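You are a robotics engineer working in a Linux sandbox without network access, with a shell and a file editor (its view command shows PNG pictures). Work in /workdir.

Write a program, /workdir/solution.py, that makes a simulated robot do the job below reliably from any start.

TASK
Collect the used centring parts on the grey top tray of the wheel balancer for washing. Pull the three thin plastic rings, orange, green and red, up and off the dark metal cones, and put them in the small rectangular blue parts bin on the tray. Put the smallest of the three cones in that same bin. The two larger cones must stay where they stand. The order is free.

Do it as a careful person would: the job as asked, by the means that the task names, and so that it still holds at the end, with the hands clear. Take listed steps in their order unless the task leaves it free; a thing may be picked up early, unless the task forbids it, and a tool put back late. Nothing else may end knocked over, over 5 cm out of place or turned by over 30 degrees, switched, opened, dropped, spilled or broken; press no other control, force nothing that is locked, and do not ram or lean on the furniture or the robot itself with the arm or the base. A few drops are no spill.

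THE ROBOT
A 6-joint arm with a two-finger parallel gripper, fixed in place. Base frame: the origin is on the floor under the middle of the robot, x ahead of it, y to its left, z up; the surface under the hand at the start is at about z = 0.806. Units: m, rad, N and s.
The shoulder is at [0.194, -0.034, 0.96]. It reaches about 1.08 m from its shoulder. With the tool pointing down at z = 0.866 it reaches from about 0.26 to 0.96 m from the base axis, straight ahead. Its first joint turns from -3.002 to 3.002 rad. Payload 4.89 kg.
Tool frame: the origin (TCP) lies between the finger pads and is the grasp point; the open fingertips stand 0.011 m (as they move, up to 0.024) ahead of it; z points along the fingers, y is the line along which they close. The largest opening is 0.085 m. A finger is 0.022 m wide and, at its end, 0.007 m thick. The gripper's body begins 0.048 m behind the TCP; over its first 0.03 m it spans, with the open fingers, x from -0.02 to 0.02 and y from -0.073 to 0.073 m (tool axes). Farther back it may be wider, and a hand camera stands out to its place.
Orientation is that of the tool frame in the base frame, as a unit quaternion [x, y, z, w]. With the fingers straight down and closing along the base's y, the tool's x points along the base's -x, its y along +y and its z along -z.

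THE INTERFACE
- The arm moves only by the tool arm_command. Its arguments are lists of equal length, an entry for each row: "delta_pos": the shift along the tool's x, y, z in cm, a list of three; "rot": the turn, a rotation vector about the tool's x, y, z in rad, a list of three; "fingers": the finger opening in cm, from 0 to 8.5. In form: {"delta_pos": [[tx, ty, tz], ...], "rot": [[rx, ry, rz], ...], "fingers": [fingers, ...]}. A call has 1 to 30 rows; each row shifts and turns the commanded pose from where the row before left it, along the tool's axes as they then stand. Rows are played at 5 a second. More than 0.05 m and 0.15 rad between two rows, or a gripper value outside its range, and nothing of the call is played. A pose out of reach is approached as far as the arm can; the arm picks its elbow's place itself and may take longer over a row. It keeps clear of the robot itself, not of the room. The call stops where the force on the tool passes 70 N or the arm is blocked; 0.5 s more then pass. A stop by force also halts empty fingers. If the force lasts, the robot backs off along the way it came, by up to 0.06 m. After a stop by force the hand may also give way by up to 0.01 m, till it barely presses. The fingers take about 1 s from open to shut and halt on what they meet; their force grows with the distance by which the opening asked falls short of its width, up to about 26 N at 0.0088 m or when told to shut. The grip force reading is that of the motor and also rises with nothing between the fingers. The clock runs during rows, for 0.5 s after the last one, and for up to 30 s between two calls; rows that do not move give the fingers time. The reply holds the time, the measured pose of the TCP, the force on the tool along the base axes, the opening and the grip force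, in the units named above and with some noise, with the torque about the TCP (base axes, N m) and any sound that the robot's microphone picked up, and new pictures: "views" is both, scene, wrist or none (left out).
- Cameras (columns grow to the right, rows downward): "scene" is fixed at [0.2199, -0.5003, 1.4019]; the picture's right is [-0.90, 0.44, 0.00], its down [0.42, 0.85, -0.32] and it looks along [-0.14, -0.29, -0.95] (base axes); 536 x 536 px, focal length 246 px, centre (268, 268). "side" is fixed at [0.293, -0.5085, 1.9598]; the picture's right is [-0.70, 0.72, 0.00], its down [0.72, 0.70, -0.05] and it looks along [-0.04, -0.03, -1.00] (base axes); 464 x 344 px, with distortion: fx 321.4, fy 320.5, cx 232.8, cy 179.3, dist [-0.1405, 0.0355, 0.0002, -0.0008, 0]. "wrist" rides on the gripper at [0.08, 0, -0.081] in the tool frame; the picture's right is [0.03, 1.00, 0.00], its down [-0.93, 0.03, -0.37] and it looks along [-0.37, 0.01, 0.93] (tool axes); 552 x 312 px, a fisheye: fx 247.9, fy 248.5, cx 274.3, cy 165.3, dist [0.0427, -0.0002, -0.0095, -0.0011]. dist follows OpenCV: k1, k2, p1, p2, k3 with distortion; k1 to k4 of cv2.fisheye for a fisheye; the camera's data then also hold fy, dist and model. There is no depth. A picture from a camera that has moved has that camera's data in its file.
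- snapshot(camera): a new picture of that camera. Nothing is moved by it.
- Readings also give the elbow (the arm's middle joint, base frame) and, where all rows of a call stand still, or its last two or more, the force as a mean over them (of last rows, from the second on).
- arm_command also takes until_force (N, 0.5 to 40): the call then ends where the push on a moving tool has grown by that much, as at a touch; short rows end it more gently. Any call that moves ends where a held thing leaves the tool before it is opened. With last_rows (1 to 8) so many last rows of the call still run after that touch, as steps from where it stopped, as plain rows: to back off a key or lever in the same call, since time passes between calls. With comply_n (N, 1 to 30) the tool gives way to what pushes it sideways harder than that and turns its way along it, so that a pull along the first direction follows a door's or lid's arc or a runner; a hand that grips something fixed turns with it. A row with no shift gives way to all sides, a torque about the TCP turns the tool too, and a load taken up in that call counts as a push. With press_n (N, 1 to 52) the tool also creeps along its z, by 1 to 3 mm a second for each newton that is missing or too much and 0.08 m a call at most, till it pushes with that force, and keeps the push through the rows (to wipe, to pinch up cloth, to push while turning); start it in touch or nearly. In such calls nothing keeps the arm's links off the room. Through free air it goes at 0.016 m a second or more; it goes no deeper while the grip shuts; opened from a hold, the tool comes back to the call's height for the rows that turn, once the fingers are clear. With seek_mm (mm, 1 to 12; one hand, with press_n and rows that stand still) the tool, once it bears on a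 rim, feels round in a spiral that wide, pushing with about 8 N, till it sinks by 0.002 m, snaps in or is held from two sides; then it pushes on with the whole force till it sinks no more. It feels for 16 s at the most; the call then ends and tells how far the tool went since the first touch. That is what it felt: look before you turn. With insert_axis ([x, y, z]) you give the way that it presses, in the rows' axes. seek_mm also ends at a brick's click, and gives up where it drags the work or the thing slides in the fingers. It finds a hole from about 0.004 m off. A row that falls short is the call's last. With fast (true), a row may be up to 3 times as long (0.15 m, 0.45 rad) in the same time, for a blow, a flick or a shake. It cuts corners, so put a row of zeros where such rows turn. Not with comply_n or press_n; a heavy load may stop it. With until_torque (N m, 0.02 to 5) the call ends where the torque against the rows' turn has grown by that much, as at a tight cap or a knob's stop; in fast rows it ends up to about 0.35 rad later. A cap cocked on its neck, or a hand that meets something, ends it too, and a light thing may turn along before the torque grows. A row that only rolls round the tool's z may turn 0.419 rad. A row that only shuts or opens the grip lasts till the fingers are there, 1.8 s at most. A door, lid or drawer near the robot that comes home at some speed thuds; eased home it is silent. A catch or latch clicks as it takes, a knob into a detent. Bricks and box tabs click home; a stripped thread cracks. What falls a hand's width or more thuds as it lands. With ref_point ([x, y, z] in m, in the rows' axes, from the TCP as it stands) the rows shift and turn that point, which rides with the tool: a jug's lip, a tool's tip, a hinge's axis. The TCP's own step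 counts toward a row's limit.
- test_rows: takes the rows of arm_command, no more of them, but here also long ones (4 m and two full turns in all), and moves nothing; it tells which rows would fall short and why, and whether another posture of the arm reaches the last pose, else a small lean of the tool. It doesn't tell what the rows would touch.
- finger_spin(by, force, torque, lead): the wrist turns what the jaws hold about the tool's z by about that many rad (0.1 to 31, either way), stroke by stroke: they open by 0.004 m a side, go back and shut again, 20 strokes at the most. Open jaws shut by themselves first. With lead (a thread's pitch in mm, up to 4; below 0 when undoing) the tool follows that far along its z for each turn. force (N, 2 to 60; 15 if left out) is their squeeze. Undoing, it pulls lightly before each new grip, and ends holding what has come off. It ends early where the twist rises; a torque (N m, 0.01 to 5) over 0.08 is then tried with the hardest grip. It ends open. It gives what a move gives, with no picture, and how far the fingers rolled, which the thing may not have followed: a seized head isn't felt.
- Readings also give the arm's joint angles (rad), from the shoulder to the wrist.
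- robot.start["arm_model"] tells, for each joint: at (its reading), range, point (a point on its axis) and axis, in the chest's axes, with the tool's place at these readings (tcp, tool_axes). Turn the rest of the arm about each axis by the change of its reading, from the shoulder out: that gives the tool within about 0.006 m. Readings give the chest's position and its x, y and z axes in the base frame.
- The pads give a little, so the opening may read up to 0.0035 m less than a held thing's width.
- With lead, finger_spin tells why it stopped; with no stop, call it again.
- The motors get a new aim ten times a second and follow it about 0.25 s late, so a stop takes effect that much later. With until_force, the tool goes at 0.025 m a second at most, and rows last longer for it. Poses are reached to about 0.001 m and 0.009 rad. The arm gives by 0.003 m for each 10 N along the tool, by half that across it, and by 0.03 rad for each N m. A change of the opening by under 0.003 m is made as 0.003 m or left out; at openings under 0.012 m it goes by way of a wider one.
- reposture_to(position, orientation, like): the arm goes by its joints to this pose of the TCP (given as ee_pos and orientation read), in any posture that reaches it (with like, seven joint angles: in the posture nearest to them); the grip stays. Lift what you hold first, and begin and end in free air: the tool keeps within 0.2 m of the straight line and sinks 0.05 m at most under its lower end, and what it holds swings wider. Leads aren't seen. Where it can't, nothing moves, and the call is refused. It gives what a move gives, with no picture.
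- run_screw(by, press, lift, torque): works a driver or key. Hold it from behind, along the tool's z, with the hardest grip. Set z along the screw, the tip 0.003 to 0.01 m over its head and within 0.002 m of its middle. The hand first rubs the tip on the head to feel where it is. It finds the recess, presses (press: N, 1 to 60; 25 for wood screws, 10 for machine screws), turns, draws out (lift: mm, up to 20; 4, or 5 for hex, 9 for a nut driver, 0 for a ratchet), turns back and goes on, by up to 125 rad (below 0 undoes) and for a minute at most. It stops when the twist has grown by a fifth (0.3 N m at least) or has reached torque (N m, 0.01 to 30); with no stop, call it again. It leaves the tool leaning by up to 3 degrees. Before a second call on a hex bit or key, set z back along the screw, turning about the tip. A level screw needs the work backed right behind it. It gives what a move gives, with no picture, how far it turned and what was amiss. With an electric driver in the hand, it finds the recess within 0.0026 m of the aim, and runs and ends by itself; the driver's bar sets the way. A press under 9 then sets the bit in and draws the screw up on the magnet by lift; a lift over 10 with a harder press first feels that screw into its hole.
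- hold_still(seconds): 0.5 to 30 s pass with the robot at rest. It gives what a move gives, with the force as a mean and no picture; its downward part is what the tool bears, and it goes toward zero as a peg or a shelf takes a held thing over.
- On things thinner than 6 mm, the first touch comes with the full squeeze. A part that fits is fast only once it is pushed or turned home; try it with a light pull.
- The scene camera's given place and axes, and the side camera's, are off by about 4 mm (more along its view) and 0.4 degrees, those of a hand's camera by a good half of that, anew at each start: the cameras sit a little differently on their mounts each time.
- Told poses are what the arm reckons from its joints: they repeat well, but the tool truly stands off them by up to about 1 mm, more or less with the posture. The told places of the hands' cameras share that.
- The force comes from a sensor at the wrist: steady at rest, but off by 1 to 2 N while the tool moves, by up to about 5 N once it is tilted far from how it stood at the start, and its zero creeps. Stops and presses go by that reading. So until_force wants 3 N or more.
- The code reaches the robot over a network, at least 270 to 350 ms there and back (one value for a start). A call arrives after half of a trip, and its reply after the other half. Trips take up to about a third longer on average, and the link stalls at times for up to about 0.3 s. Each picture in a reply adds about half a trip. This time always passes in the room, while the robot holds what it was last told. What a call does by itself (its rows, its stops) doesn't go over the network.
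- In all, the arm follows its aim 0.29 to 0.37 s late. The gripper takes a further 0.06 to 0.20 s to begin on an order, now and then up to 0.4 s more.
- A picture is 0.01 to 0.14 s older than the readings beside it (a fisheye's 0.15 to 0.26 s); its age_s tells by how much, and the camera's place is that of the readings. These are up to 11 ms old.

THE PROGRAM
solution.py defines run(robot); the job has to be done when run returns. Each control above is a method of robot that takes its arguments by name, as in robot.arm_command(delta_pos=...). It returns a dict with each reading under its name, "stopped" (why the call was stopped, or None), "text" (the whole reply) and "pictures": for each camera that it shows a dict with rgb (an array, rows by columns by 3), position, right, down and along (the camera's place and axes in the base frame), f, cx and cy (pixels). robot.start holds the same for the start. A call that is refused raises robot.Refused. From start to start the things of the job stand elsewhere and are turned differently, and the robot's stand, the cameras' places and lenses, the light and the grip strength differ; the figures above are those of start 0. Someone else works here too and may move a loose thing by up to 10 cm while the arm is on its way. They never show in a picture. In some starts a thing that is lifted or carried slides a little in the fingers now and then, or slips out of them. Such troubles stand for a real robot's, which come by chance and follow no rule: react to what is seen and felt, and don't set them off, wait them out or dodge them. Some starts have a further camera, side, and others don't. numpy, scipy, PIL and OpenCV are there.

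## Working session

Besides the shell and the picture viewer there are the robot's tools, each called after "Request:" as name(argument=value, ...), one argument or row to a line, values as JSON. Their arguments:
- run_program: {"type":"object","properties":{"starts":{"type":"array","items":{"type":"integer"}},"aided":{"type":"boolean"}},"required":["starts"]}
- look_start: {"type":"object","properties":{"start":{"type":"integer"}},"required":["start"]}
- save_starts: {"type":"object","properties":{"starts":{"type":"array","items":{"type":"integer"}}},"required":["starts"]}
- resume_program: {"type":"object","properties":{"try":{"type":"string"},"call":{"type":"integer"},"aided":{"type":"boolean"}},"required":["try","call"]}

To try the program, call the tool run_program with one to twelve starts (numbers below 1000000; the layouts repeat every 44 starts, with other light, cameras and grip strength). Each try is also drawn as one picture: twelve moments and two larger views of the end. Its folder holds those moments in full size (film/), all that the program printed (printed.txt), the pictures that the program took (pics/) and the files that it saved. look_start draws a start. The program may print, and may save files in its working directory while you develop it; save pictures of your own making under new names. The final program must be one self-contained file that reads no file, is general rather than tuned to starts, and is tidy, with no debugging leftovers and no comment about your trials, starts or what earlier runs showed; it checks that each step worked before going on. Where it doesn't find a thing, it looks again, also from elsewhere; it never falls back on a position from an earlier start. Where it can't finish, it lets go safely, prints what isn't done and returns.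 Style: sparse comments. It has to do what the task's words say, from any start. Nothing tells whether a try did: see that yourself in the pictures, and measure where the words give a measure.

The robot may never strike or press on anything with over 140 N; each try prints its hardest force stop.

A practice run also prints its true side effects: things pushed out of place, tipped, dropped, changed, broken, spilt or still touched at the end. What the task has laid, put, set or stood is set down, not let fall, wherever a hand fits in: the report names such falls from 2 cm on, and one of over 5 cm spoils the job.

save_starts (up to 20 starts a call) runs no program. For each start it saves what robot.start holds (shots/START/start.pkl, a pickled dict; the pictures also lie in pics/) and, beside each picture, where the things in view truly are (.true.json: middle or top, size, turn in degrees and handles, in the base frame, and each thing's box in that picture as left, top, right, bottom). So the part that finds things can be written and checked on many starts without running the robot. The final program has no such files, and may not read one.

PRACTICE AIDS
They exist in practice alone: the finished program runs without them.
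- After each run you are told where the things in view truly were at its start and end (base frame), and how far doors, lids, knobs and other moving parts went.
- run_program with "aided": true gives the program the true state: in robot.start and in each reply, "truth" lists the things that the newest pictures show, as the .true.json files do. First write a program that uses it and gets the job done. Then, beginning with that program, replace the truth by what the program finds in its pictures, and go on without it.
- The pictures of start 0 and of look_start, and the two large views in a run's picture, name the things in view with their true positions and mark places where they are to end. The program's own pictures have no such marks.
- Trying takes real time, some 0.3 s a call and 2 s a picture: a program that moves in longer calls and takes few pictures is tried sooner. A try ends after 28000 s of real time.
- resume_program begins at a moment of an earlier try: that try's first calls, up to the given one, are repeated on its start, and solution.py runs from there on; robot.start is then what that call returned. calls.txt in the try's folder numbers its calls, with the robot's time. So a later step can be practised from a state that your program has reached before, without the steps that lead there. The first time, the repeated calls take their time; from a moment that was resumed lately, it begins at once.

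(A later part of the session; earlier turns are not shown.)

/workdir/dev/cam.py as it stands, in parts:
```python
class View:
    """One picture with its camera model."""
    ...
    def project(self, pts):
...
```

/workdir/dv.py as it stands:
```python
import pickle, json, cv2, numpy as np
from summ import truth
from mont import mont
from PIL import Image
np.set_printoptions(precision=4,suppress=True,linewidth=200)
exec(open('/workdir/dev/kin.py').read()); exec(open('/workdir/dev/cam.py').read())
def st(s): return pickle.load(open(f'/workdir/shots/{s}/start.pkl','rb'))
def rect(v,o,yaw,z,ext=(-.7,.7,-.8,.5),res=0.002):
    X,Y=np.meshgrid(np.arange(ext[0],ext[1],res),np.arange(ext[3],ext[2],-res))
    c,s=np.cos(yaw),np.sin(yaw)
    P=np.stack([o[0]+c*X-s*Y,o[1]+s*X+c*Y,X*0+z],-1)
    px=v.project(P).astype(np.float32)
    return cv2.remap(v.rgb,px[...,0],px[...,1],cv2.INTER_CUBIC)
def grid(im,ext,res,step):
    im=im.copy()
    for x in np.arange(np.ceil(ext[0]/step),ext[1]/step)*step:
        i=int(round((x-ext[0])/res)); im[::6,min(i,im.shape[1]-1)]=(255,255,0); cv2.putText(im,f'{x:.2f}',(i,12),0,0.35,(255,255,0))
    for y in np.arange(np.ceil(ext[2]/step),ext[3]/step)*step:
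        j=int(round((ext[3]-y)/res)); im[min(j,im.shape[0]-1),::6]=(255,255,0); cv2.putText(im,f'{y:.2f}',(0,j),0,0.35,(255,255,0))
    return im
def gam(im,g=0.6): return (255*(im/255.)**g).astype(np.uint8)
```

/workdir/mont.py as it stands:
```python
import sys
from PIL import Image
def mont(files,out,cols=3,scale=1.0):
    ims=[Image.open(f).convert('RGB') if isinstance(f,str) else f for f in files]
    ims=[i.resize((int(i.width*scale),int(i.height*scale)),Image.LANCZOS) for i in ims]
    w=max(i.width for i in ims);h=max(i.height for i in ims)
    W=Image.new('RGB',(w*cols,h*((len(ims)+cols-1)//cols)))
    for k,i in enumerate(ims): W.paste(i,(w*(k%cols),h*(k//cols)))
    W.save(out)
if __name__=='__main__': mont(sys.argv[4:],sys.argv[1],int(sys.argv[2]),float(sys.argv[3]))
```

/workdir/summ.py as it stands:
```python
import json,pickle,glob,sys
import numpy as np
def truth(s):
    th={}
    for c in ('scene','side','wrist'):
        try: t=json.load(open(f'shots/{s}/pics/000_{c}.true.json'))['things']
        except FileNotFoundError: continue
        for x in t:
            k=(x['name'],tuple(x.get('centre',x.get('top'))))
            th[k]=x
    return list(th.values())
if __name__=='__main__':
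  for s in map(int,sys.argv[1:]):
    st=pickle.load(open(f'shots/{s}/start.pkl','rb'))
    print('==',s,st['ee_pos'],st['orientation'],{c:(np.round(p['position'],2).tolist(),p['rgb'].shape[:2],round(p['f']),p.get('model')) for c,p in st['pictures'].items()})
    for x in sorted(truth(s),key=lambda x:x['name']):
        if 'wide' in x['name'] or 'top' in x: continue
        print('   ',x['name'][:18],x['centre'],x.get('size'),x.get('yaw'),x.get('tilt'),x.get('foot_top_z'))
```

View /workdir/pics/a.png

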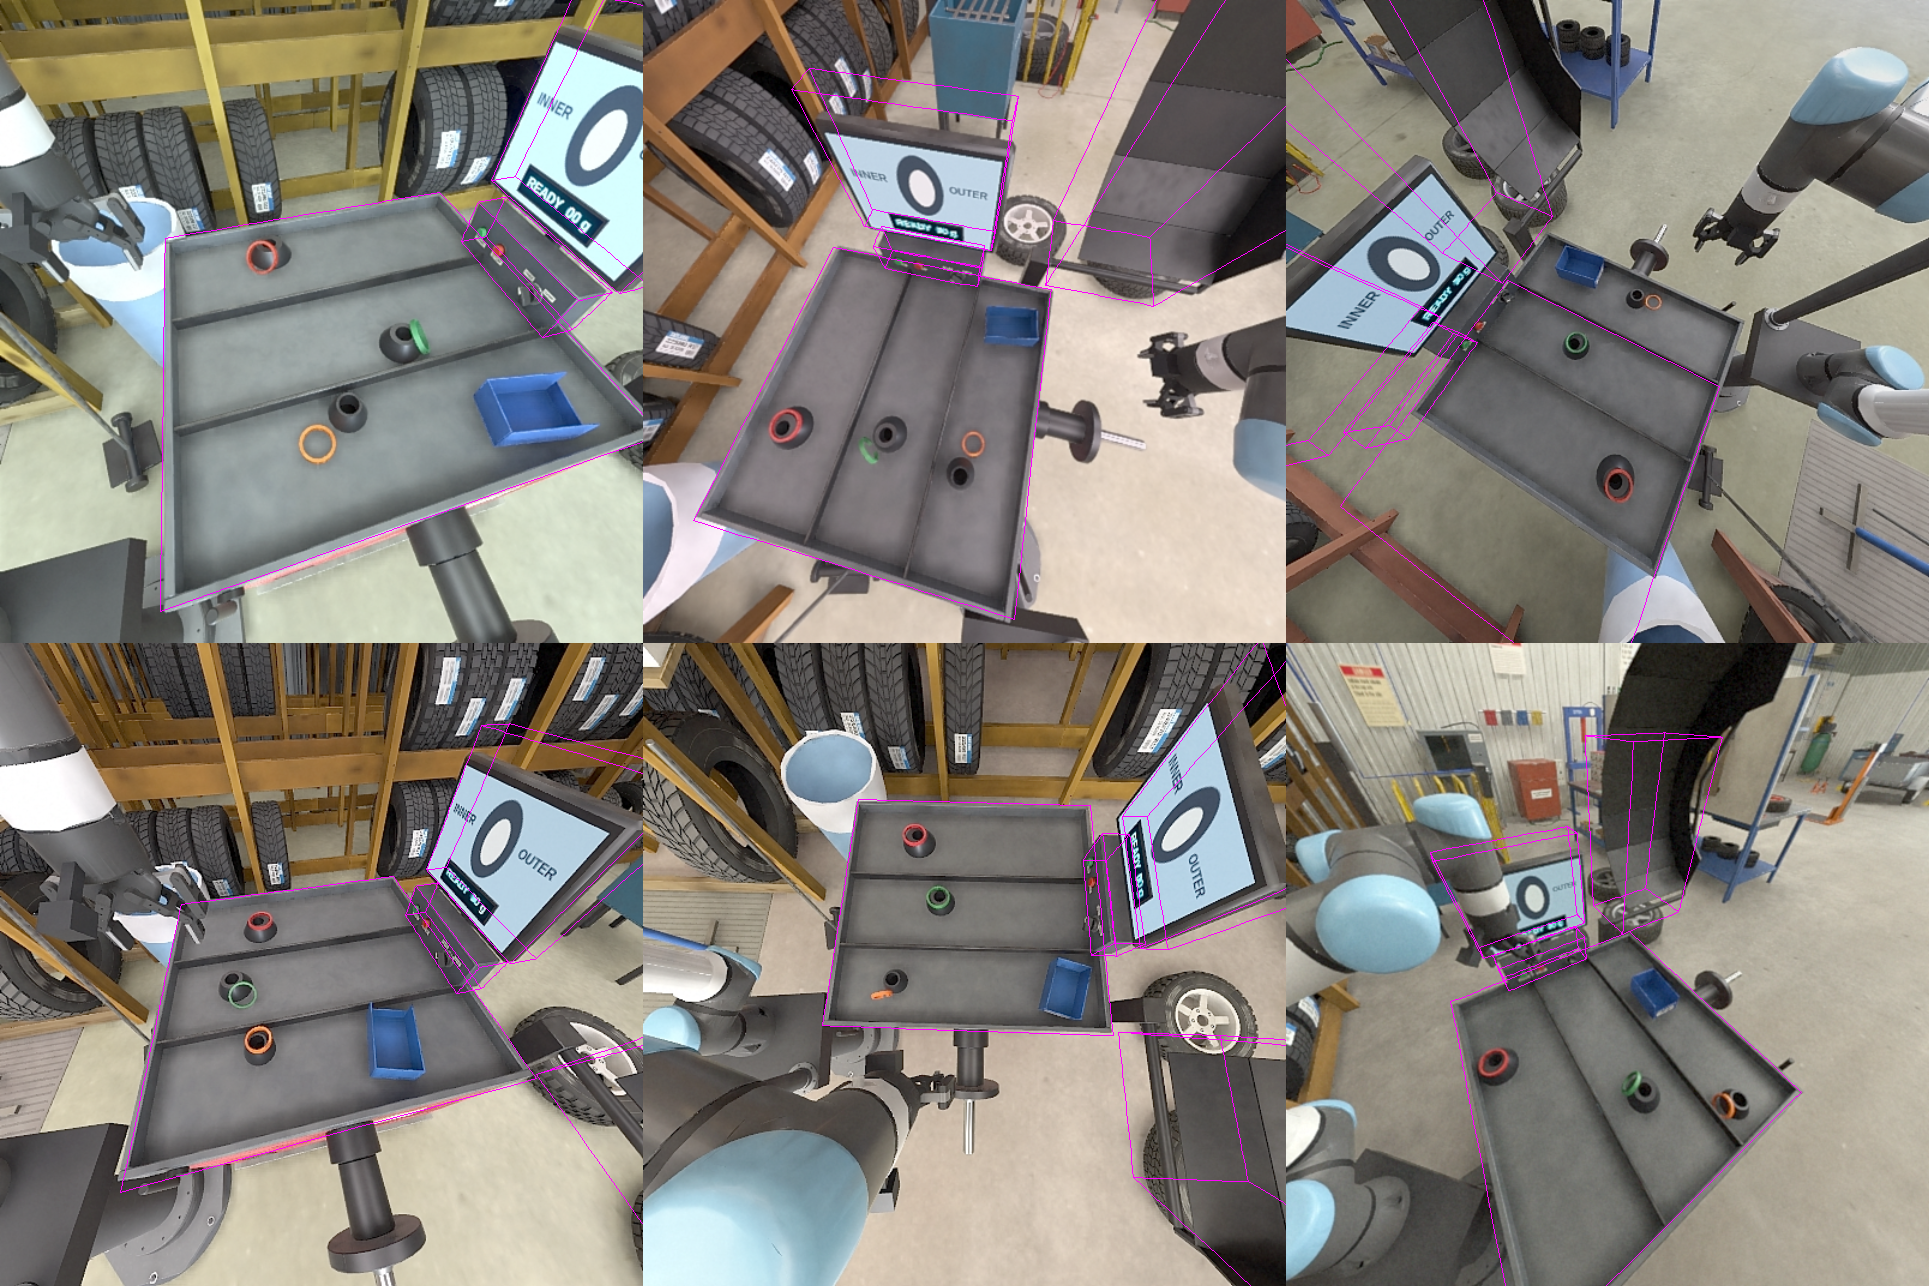

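```bash
cd /workdir; mkdir -p src; cat > src/00_head.py <<'E'
"""Puts the three hub rings and the smallest centring cone into the blue bin on the balancer's tray."""
from dataclasses import dataclass, replace
from functools import cached_property, lru_cache
from itertools import product

import cv2
import numpy as np
from scipy.optimize import least_squares, minimize
from scipy.spatial.transform import Rotation as Rot

UP = np.array([0.0, 0.0, 1.0])


# ---------------------------------------------------------------- geometry

def unit(v):
    v = np.asarray(v, float)
    return v / (np.linalg.norm(v, axis=-1, keepdims=True) + 1e-12)


def wrap(a):
    return (a + np.pi) % (2 * np.pi) - np.pi


def heading(a):
    return np.stack([np.cos(a), np.sin(a), np.zeros_like(a)], -1)


def turn(axis, angle):
    return Rot.from_rotvec(np.asarray(axis, float) * angle).as_matrix()


def angle_between(a, b):
    return np.arccos(np.clip(np.sum(unit(a) * unit(b), -1), -1, 1))


def frame(z, x=None):
    """Axes with the given z, and x as near as possible to the given one."""
    z = unit(z)
    x = np.eye(3)[np.argmin(abs(z))] if x is None else np.asarray(x, float)
    x = unit(x - z * (x @ z))
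    return np.column_stack([x, np.cross(z, x), z])


def circle(centre, axis, radius, n):
    return centre + radius * heading(np.arange(n) * 2 * np.pi / n) @ frame(axis).T


def lattice(xs, ys, zs):
    return np.stack(np.meshgrid(xs, ys, zs, indexing="ij"), -1).reshape(-1, 3)


def flat_distance(a, b):
    return np.linalg.norm((np.asarray(a) - b)[..., :2], axis=-1)


def box_distance(pts, low, high):
    d = np.maximum(np.subtract(low, pts), np.subtract(pts, high))
    return np.linalg.norm(np.maximum(d, 0), axis=-1) + np.minimum(d.max(-1), 0)


def polygon_distance(a, b, corners):
    """Signed distance of the points (a, b) from a convex polygon that is listed anticlockwise."""
    best, inside = np.inf, True
    for (a0, b0), (a1, b1) in zip(corners, corners[1:] + corners[:1]):
        da, db = a1 - a0, b1 - b0
        t = np.clip(((a - a0) * da + (b - b0) * db) / (da * da + db * db), 0, 1)
        best = np.minimum(best, (a - a0 - t * da) ** 2 + (b - b0 - t * db) ** 2)
        inside = inside & (da * (b - b0) - db * (a - a0) > 0)
    return np.sqrt(best) * np.where(inside, -1, 1)


def climb(score, start, steps, evaluations=250):
    """Local maximum of score near start, and its value."""
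    start, steps = np.asarray(start, float), np.asarray(steps, float)
    n = len(start)
    options = dict(initial_simplex=np.vstack([np.zeros(n), np.eye(n)]),
                   xatol=0.02, fatol=np.inf, maxfev=evaluations)
    best = minimize(lambda u: -score(start + u * steps), np.zeros(n), method="Nelder-Mead", options=options)
    return start + best.x * steps, -best.fun


def sample(image, px):
    """Values of an image at fractional pixels, zero outside it."""
    flat = px.reshape(-1, 2).astype(np.float32)
    padded = np.vstack([flat, np.zeros((-len(flat) % 256, 2), np.float32)]).reshape(-1, 256, 2)
    values = cv2.remap(image, padded, None, cv2.INTER_LINEAR)
    return values.reshape((-1,) + image.shape[2:])[:len(flat)].reshape(px.shape[:-1] + image.shape[2:])
E
cat > t_tray.py <<'E'
from dv import *
exec(open('src/00_head.py').read())
import time
@dataclass
class Tray:
    origin: np.ndarray
    yaw: float
    HALF=(0.389,0.41); WALL=0.012; DIVIDERS=(-0.1444,0.1064)
    def world(self,p): return np.asarray(p,float)@turn(UP,self.yaw).T+self.origin
    def local(self,p): return (p-self.origin)@turn(UP,self.yaw)
LANES=lattice([-0.32,-0.26,-0.2,-0.08,-0.02,0.04,0.17,0.24,0.31],np.linspace(-0.32,0.33,12),[0])
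def find_tray(views,floor=0.81):
    res=0.01
    xs,ys=np.arange(-0.7,1.7,res/2),np.arange(-1.7,1.7,res/2)
    X,Y=np.meshgrid(xs,ys); P=np.stack([X,Y,X*0+floor+0.03],-1)
    F=0
    for v in views:
        px=v.project(P)
        g=np.log(v.rgb.astype(np.float32).mean(2)+15)
        seen=cv2.erode((sample(np.ones_like(g),px)>0.99).astype(np.float32),np.ones((7,7)))
        g=cv2.GaussianBlur(sample(g,px),(0,0),0.8)
        gx,gy=cv2.Sobel(g,cv2.CV_32F,1,0)/8,cv2.Sobel(g,cv2.CV_32F,0,1)/8
        m=gx*gx+gy*gy
        f=np.stack([gx*gx-gy*gy,2*gx*gy,m],-1)/(m+0.025**2)[...,None]
        f[...,2]=0.3-f[...,2]
        F=F+cv2.GaussianBlur(f*seen[...,None],(0,0),1.5)[::2,::2]
    t=np.arange(-60,61)*res; U,V=np.meshgrid(t,t)
    out=[]; HX,HY=Tray.HALF; DIV=Tray.DIVIDERS
    for yaw in np.radians(np.arange(0,360,2.5)):
        x=np.cos(yaw)*U+np.sin(yaw)*V; y=-np.sin(yaw)*U+np.cos(yaw)*V
        ridge=lambda d:np.exp(-(d/0.012)**2)
        lx=sum(ridge(x-k) for k in (-HX+.01,HX-.01)+DIV)*(abs(y)<HY)
        ly=ridge(abs(y)-HY+.01)*(abs(x)<HX)
        flat=(abs(x)<HX-.035)&(abs(y)<HY-.035)&(np.minimum(abs(x-DIV[0]),abs(x-DIV[1]))>0.03)
        T=np.stack([(lx-ly)*np.cos(2*yaw),(lx-ly)*np.sin(2*yaw),0.15*flat],-1).astype(np.float32)
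        S=cv2.matchTemplate(F,T,cv2.TM_CCORR)
        for _ in range(3):
            j,i=np.unravel_index(S.argmax(),S.shape)
            out.append((S[j,i],Tray(np.array([xs[2*(i+60)],ys[2*(j+60)],floor]),yaw)))
            S[max(j-8,0):j+9,max(i-8,0):i+9]=0
    top=max(o[0] for o in out)
    screen=lattice([-0.14,-0.09,0.15,0.2],[-0.43],[0.2,0.25,0.37,0.4])
    def likeness(tray):
        sc=[]
        for v in views:
            im=v.rgb.astype(np.float32)
            c=sample(im,v.project(tray.world(screen))); c=c[c.sum(1)>0]
            lit=((c[:,2]>150)&(c[:,2]>c[:,0]+10)).sum()/(len(c)+2)
            c=sample(im,v.project(tray.world(LANES))); c=np.log(c[c.sum(1)>0]+10)
            if len(c)<10: sc.append(0); continue
            d=c-np.median(c,0); m=d.mean(1)
            even=((abs(m)<0.25)&(abs(d-m[:,None]).max(1)<0.04)).mean()
            sc.append(0.5*lit+even)
        return np.mean(sc)
    R=sorted([(s/top+likeness(t),t) for s,t in out if s>0.55*top],key=lambda a:-a[0])
    b=R[0]; s2=next((r for r in R if abs(wrap(r[1].yaw-b[1].yaw))>0.3 or flat_distance(r[1].origin,b[1].origin)>0.06),(0,))
    return b[1],b[0],s2[0]
if __name__=='__main__':
  res={}
  for s in range(60):
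    S=st(s); t=time.time()
    b,a1,a2=find_tray([View(S['pictures']['scene'])]); c,c1,c2=find_tray([View(S['pictures'][k]) for k in ('scene','side')])
    print(s,f'{a1:.2f} {a1-a2:.2f} {c1-c2:.2f}',flat_distance(b.origin,c.origin).round(2),wrap(b.yaw-c.yaw).round(2),end=' | ')
    res[s]=np.r_[c.origin[:2],c.yaw]
  print(time.time()-t)
  pickle.dump(res,open('tray0.pkl','wb'))
E
python3 t_tray.py
```

```text
0 2.21 0.44 0.57 0.0 0.0 | 1 2.00 0.23 0.27 0.01 0.0 | 2 2.20 0.55 0.52 0.01 0.0 | 3 2.26 0.64 0.54 0.0 0.04 | 4 2.19 0.51 0.53 0.01 0.0 | 5 2.29 0.46 0.42 0.01 0.0 | 6 1.99 0.28 0.40 0.01 0.0 | 7 2.29 0.52 0.49 0.0 0.0 | 8 2.18 0.80 0.38 0.01 0.0 | 9 2.22 0.46 0.38 0.01 0.0 | 10 2.19 0.70 0.31 0.01 -0.04 | 11 2.30 0.83 0.65 0.0 0.0 | 12 2.17 0.37 0.39 0.01 0.0 | 13 1.82 0.01 0.02 0.0 0.0 | 14 2.16 0.57 0.59 0.01 0.0 | 15 2.23 0.48 0.55 0.01 0.0 | 16 1.85 0.19 0.30 0.01 0.0 | 17 2.26 0.59 0.50 0.01 0.0 | 18 1.86 0.00 0.01 0.01 0.0 | 19 2.02 0.34 0.33 0.02 0.04 | 20 2.19 0.34 0.39 0.0 0.0 | 21 2.19 0.55 0.56 0.01 0.0 | 22 2.24 0.72 0.53 0.0 0.0 | 23 2.18 0.60 0.47 0.0 0.0 | 24 2.25 0.41 0.22 0.0 0.0 | 25 2.23 0.49 0.41 0.01 0.0 | 26 2.05 0.28 0.45 0.01 0.0 | 27 2.27 0.44 0.32 0.0 0.0 | 28 1.85 0.44 0.38 0.0 0.0 | 29 2.15 0.55 0.41 0.0 0.0 | 30 1.84 0.02 0.05 0.01 0.0 | 31 1.86 0.06 0.04 0.0 0.0 | 32 2.18 0.40 0.35 0.0 0.0 | 33 2.24 0.55 0.44 0.0 0.0 | 34 2.27 0.39 0.41 0.01 0.0 | 35 2.00 0.45 0.45 0.0 0.0 | 36 1.85 0.31 0.21 0.0 0.0 | 37 2.21 0.51 0.25 0.0 0.0 | 38 2.21 0.44 0.33 0.0 0.0 | 39 2.21 0.40 0.10 0.0 0.0 | 40 2.23 0.50 0.40 0.01 -0.04 | 41 2.28 0.69 0.58 0.0 0.0 | 42 2.26 0.38 0.55 0.0 0.0 | 43 2.22 0.40 0.53 0.01 0.0 | 44 2.29 0.85 0.58 0.01 0.0 | 45 2.19 0.41 0.40 0.01 0.0 | 46 2.18 0.33 0.37 0.0 0.0 | 47 2.25 0.54 0.42 0.0 0.0 | 48 2.28 0.56 0.56 0.01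 0.04 | 49 2.09 0.37 0.45 0.0 0.0 | 50 2.07 0.34 0.44 0.0 0.0 | 51 1.86 0.34 0.18 0.0 0.0 | 52 2.23 0.78 0.54 0.0 0.0 | 53 2.03 0.48 0.39 0.0 0.0 | 54 2.12 0.71 0.37 0.0 0.0 | 55 2.27 0.43 0.38 0.01 0.0 | 56 2.26 0.47 0.43 0.01 0.0 | 57 1.88 0.03 0.14 0.01 -3.14 | 58 2.06 0.10 0.36 0.03 0.0 | 59 2.33 0.73 0.60 0.0 0.0 | 1.5777935981750488
```

```bash
cd /workdir; python3 mont.py pics/a.png 4 0.7 $(for s in 13 18 30 31 57 16 28 58; do echo shots/$s/pics/000_scene.png; done); python3 - <<'E'
import sys; sys.path.insert(0,'/workdir')
from t_tray import *
tr=pickle.load(open('tray0.pkl','rb'))
screen=lattice([-0.14,0.2],[-0.43],[0.2,0.37])
for s in (13,18,30,31,57,16,28,36,51):
    t=Tray(np.r_[tr[s][:2],0.81],tr[s][2]); v=View(st(s)['pictures']['scene'])
    print(s,tr[s],sample(v.rgb,v.project(t.world(screen))).tolist())
E
```

```text
13 [ 0.33   -0.72    6.1959] [[0, 0, 0], [0, 0, 0], [0, 0, 0], [0, 0, 0]]
18 [ 0.4    -0.73    6.2396] [[0, 0, 0], [0, 0, 0], [0, 0, 0], [0, 0, 0]]
30 [ 0.34   -0.77    3.0543] [[164, 153, 128], [175, 164, 137], [83, 77, 78], [102, 95, 95]]
31 [ 0.47   -0.68    0.0873] [[0, 0, 0], [0, 0, 0], [0, 0, 0], [0, 0, 0]]
57 [ 0.33   -0.72    6.1959] [[0, 0, 0], [0, 0, 0], [0, 0, 0], [0, 0, 0]]
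16 [ 0.76   -0.26    0.8727] [[0, 0, 0], [0, 0, 0], [0, 0, 0], [0, 0, 0]]
28 [ 0.37   -0.71    6.2396] [[0, 0, 0], [0, 0, 0], [0, 0, 0], [0, 0, 0]]
36 [ 0.51   -0.65    0.0873] [[0, 0, 0], [0, 0, 0], [0, 0, 0], [0, 0, 0]]
51 [ 0.41   -0.77    6.1959] [[0, 0, 0], [0, 0, 0], [0, 0, 0], [0, 0, 0]]
```

View /workdir/pics/a.png

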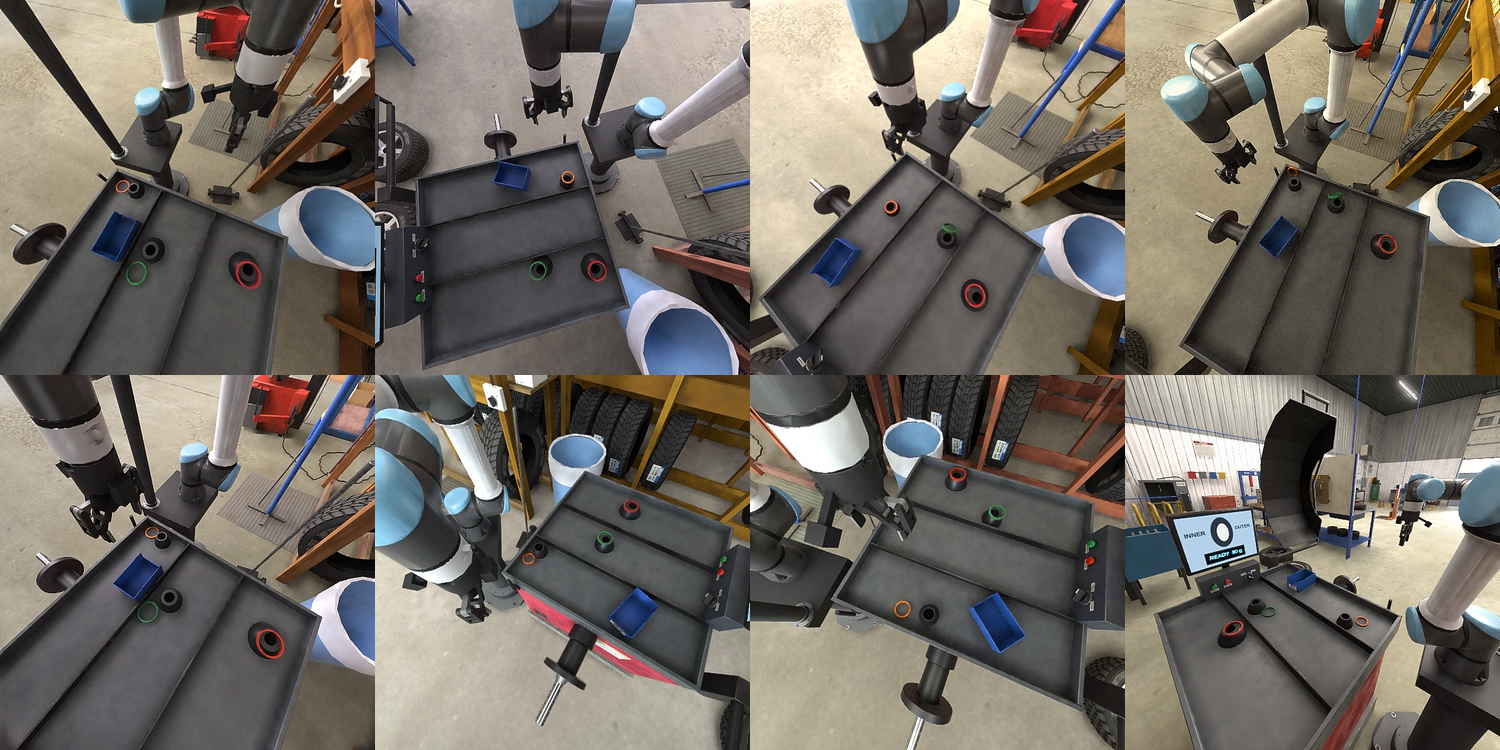

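```bash
cd /workdir; sed -i 's|lit=((c\[:,2\]>150)&(c\[:,2\]>c\[:,0\]+10)).sum()/(len(c)+2)|lit=(2*((c[:,2]>150)\&(c[:,2]>c[:,0]+10))-1).sum()/(len(c)+2)|' t_tray.py; python3 t_tray.py; cat > t_col.py <<'E'
from t_tray import *
tr=pickle.load(open('tray0.pkl','rb'))
import collections
St=collections.defaultdict(list)
for s in range(60):
    T=[x for x in truth(s) if 'top' not in x]
    rings=sorted([x for x in T if x['name']=='hub ring'],key=lambda x:x['size'][0])+[x for x in T if 'bin' in x['name']]
    t=Tray(np.r_[tr[s][:2],0.81],tr[s][2])
    for cam,p in st(s)['pictures'].items():
        v=View(p); im=v.rgb.astype(np.float32)
        c=sample(im,v.project(t.world(LANES))); c=c[c.min(1)>15]
        if len(c)<8: continue
        g=np.median(c/c.mean(1,keepdims=True),0); im=im/g
        St['grey',cam].append(np.r_[np.median(c),g])
        hsv=cv2.cvtColor(im,cv2.COLOR_RGB2HSV); ch=im.max(2)-im.min(2)
        yy,xx=np.mgrid[:im.shape[0],:im.shape[1]]
        for name,r in zip(('orange','green','red','blue'),rings):
            px=v.project(r['centre']); rad=v.f[0]*0.04/np.linalg.norm(v.pos-r['centre'])
            m=(np.hypot(xx-px[0],yy-px[1])<rad)
            if m.sum()<2.5*rad*rad: continue
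            top=np.percentile(ch[m],95)
            if top<15: continue
            k=m&(ch>0.5*top); h=(hsv[...,0][k]+60)%360-60
            St[name,cam].append(np.r_[np.percentile(h,[5,50,95]),top,np.median(hsv[...,1][k]),np.median(hsv[...,2][k])])
np.set_printoptions(precision=2)
for k in sorted(St):
    a=np.array(St[k]); print(k,len(a),'min',a.min(0),'med',np.median(a,0),'max',a.max(0))
E
python3 t_col.py
```

```text
0 2.21 0.58 0.57 0.0 0.0 | 1 1.75 0.42 0.50 0.01 -0.04 | 2 2.16 0.77 0.78 0.01 0.0 | 3 2.26 0.89 0.76 0.0 0.04 | 4 2.19 0.51 0.72 0.01 0.0 | 5 2.29 0.62 0.55 0.01 0.0 | 6 1.82 0.56 0.73 0.01 0.0 | 7 2.29 0.63 0.53 0.0 0.0 | 8 2.04 1.09 0.80 0.01 0.0 | 9 2.22 0.62 0.40 0.01 0.0 | 10 2.19 1.14 0.69 0.01 -0.04 | 11 2.27 1.04 0.80 0.0 0.0 | 12 2.15 0.64 0.56 0.01 0.0 | 13 1.82 0.30 0.36 0.0 0.0 | 14 2.05 0.83 0.72 0.01 0.0 | 15 2.21 0.79 0.91 0.01 0.0 | 16 1.85 0.57 0.63 0.01 0.0 | 17 2.26 0.86 0.86 0.01 0.0 | 18 1.86 0.35 0.32 0.01 0.0 | 19 2.02 0.70 0.69 0.02 0.04 | 20 2.15 0.42 0.55 0.0 0.0 | 21 2.19 0.55 0.83 0.01 0.0 | 22 2.24 0.82 0.92 0.0 0.0 | 23 2.13 0.56 0.44 0.0 0.0 | 24 2.25 0.79 0.66 0.0 0.0 | 25 2.23 0.69 0.50 0.01 0.0 | 26 1.85 0.28 0.80 0.01 0.0 | 27 2.24 0.50 0.45 0.0 0.0 | 28 1.85 0.51 0.57 0.0 0.0 | 29 2.15 0.73 0.68 0.0 0.0 | 30 1.82 0.28 0.30 0.01 0.0 | 31 1.86 0.40 0.32 0.0 0.0 | 32 2.18 0.65 0.53 0.0 0.0 | 33 2.20 0.51 0.44 0.0 0.0 | 34 2.27 0.44 0.43 0.01 0.0 | 35 1.86 0.64 0.71 0.0 0.0 | 36 1.85 0.64 0.59 0.0 0.0 | 37 2.19 0.71 0.56 0.0 0.0 | 38 2.16 0.48 0.43 0.0 0.04 | 39 2.21 0.72 0.48 0.0 0.0 | 40 2.23 0.55 0.39 0.01 0.0 | 41 2.26 0.88 0.82 0.01 0.04 | 42 2.26 0.47 0.71 0.0 0.0 | 43 2.22 0.42 0.69 0.01 0.0 | 44 2.29 1.07 0.70 0.01 0.0 | 45 2.11 0.74 0.61 0.01 0.0 | 46 2.18 0.49 0.63 0.0 0.0 | 47 2.25 0.84 0.59 0.0 0.0 | 48 2.28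 0.63 0.57 0.01 0.04 | 49 2.04 0.48 0.64 0.0 0.0 | 50 1.98 0.64 0.76 0.0 0.0 | 51 1.86 0.52 0.53 0.0 0.0 | 52 2.18 0.89 0.74 0.0 0.0 | 53 2.03 0.79 0.72 0.0 0.0 | 54 2.12 1.15 0.65 0.0 0.0 | 55 2.24 0.46 0.42 0.01 0.0 | 56 2.26 0.72 0.69 0.01 0.0 | 57 1.85 0.29 0.42 0.0 0.04 | 58 2.06 0.19 0.48 0.03 0.0 | 59 2.33 1.09 0.99 0.0 0.0 | 1.719327449798584
('blue', 'scene') 60 min [213.54 215.31 216.91  55.49   0.59  61.81] med [218.24 220.18 222.12  77.64   0.71  95.49] max [224.22 225.3  227.01 110.5    0.85 157.18]
('blue', 'side') 60 min [213.58 215.72 217.38  54.41   0.55  68.85] med [218.55 220.2  221.7   71.4    0.7   87.76] max [223.33 225.22 227.61 100.95   0.87 132.13]
('blue', 'wrist') 42 min [213.91 215.29 217.06  65.74   0.61  70.31] med [218.52 220.   221.69  95.07   0.75 108.16] max [223.21 224.45 226.43 157.77   0.83 175.79]
('green', 'scene') 60 min [107.59 120.82 128.79  21.23   0.25  44.31] med [123.97 129.71 135.4   47.06   0.37  99.86] max [133.01 141.28 152.22  85.38   0.54 143.55]
('green', 'side') 60 min [108.97 119.12 126.96  18.25   0.19  60.29] med [126.05 130.92 135.79  36.58   0.34  86.44] max [132.78 137.15 144.5   65.54   0.46 114.69]
('green', 'wrist') 46 min [119.05 124.51 126.53  27.19   0.19  74.43] med [126.95 131.83 135.47  60.66   0.42 120.25] max [135.29 219.56 220.85  93.63   0.7  214.23]
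('grey', 'scene') 60 min [66.51  0.93  0.95  0.9 ] med [88.93  1.01  1.    1.  ] max [119.97   1.08   1.06   1.07]
('grey', 'side') 60 min [66.41  0.94  0.95  0.94] med [83.96  1.    1.    0.99] max [109.98   1.07   1.05   1.06]
('grey', 'wrist') 60 min [61.12  0.92  0.94  0.93] med [89.    1.    1.    0.99] max [164.05   1.07   1.07   1.06]
('orange', 'scene') 60 min [ 8.75 14.41 16.55 62.84  0.45 85.08] med [ 15.63  18.88  22.55 110.01   0.58 157.95] max [ 22.61  25.21 224.49 182.49   0.81 240.05]
('orange', 'side') 60 min [10.76 13.13 15.65 54.82  0.41 83.4 ] med [ 17.13  19.43  21.99  91.76   0.53 137.45] max [ 21.39  24.54  27.53 128.69   0.75 182.82]
('orange', 'wrist') 44 min [ 10.81  13.89  17.92  80.67   0.5  106.32] med [ 18.92  21.75  24.16 141.89   0.69 171.5 ] max [ 23.72  25.36  27.79 184.8    0.84 248.4 ]
('red', 'scene') 60 min [-8.45 -4.2  -2.27 28.21  0.5  57.21] med [ -0.5    1.76   3.37 101.69   0.63 133.98] max [  8.49   9.6   11.23 150.62   0.76 199.87]
('red', 'side') 60 min [-7.12 -5.78 -4.35 53.89  0.45 79.66] med [  0.09   2.5    4.15  87.43   0.59 117.88] max [  8.93   9.94  11.42 127.72   0.74 155.64]
('red', 'wrist') 36 min [ -5.28  -4.37  -3.41  69.73   0.5  102.16] med [  0.65   2.25   3.48 125.57   0.67 164.39] max [  7.46   9.51  11.97 179.23   0.74 233.93]
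```

```bash
cd /workdir; cat > t_shape.py <<'E'
from dv import *
exec(open('src/00_head.py').read())
L4=pickle.load(open('runs/004_start0/log.pkl','rb'));L5=pickle.load(open('runs/005_start0/log.pkl','rb'));L6=pickle.load(open('runs/006_start0/log.pkl','rb'))
def crop(r,curves,size=450):
    v=View(r['pictures']['wrist']); px=[v.project(c) for c in curves]; A=np.vstack(px); c=(A.min(0)+A.max(0))/2; h=(A.max(0)-A.min(0)).max()*0.6
    k=size/(2*h); M=np.array([[k,0,size/2-k*c[0]],[0,k,size/2-k*c[1]]])
    im=gam(cv2.warpAffine(v.rgb,M,(size,size),flags=cv2.INTER_CUBIC))
    for p in px:
        for q in p: cv2.circle(im,tuple(np.round(M@np.r_[q,1]).astype(int)),0,(255,255,0),2)
    return Image.fromarray(im)
def binc(s=0.94):
    o=np.array([0.209,-0.936,0.806]); C=[]
    def P(sx,sy,z): t=z/0.07; return o+[sx*(0.0445+t*0.0045),sy*(0.068+t*0.007),z]
    for sx in (-1,1):
        C+=[np.linspace(P(sx,-1,z),P(sx,1,z),20) for z in (0,.07)]
        C+=[np.linspace(P(sx,sy,0),P(sx,sy,.07),8) for sy in (-1,1)]
    C+=[np.linspace(P(-1,sy,z),P(1,sy,z),14) for sy,z in ((1,0),(1,.07),(-1,0),(-1,.04))]
    return C
def cone(x,y,R,T): return [circle(np.array([x,y,z]),UP,r,30) for z,r in ((.806,R),(.848,T),(.848,.0188))]
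def ring(c,R,r): return [circle(np.array(c)+[0,0,z],UP,q,30) for z in (-.005,.005) for q in (R,r)]
ims=[crop(L4[10],binc()),crop(L4[11],binc()),crop(L4[12],binc()),crop(L6[3],binc()),
 crop(L4[1],cone(.12,-.478,.0375,.0235)),crop(L4[6],cone(.12,-.478,.0375,.0235)),crop(L5[-1],cone(.412,-.561,.047,.028)),crop(L6[0],cone(.619,-.663,.056,.033)+ring([.63,-.669,.853],.036,.031)),
 crop(L4[2],ring([.2,-.491,.811],.0275,.0215)),crop(L5[0],ring([.2,-.491,.811],.0275,.0215)),crop(L5[-1],ring([.405,-.685,.811],.033,.0285)),crop(L5[-2],ring([.405,-.565,.933],.033,.0285))]
mont(ims,'pics/a.png',4)
E
python3 t_shape.py
```

```text
(no output)
```

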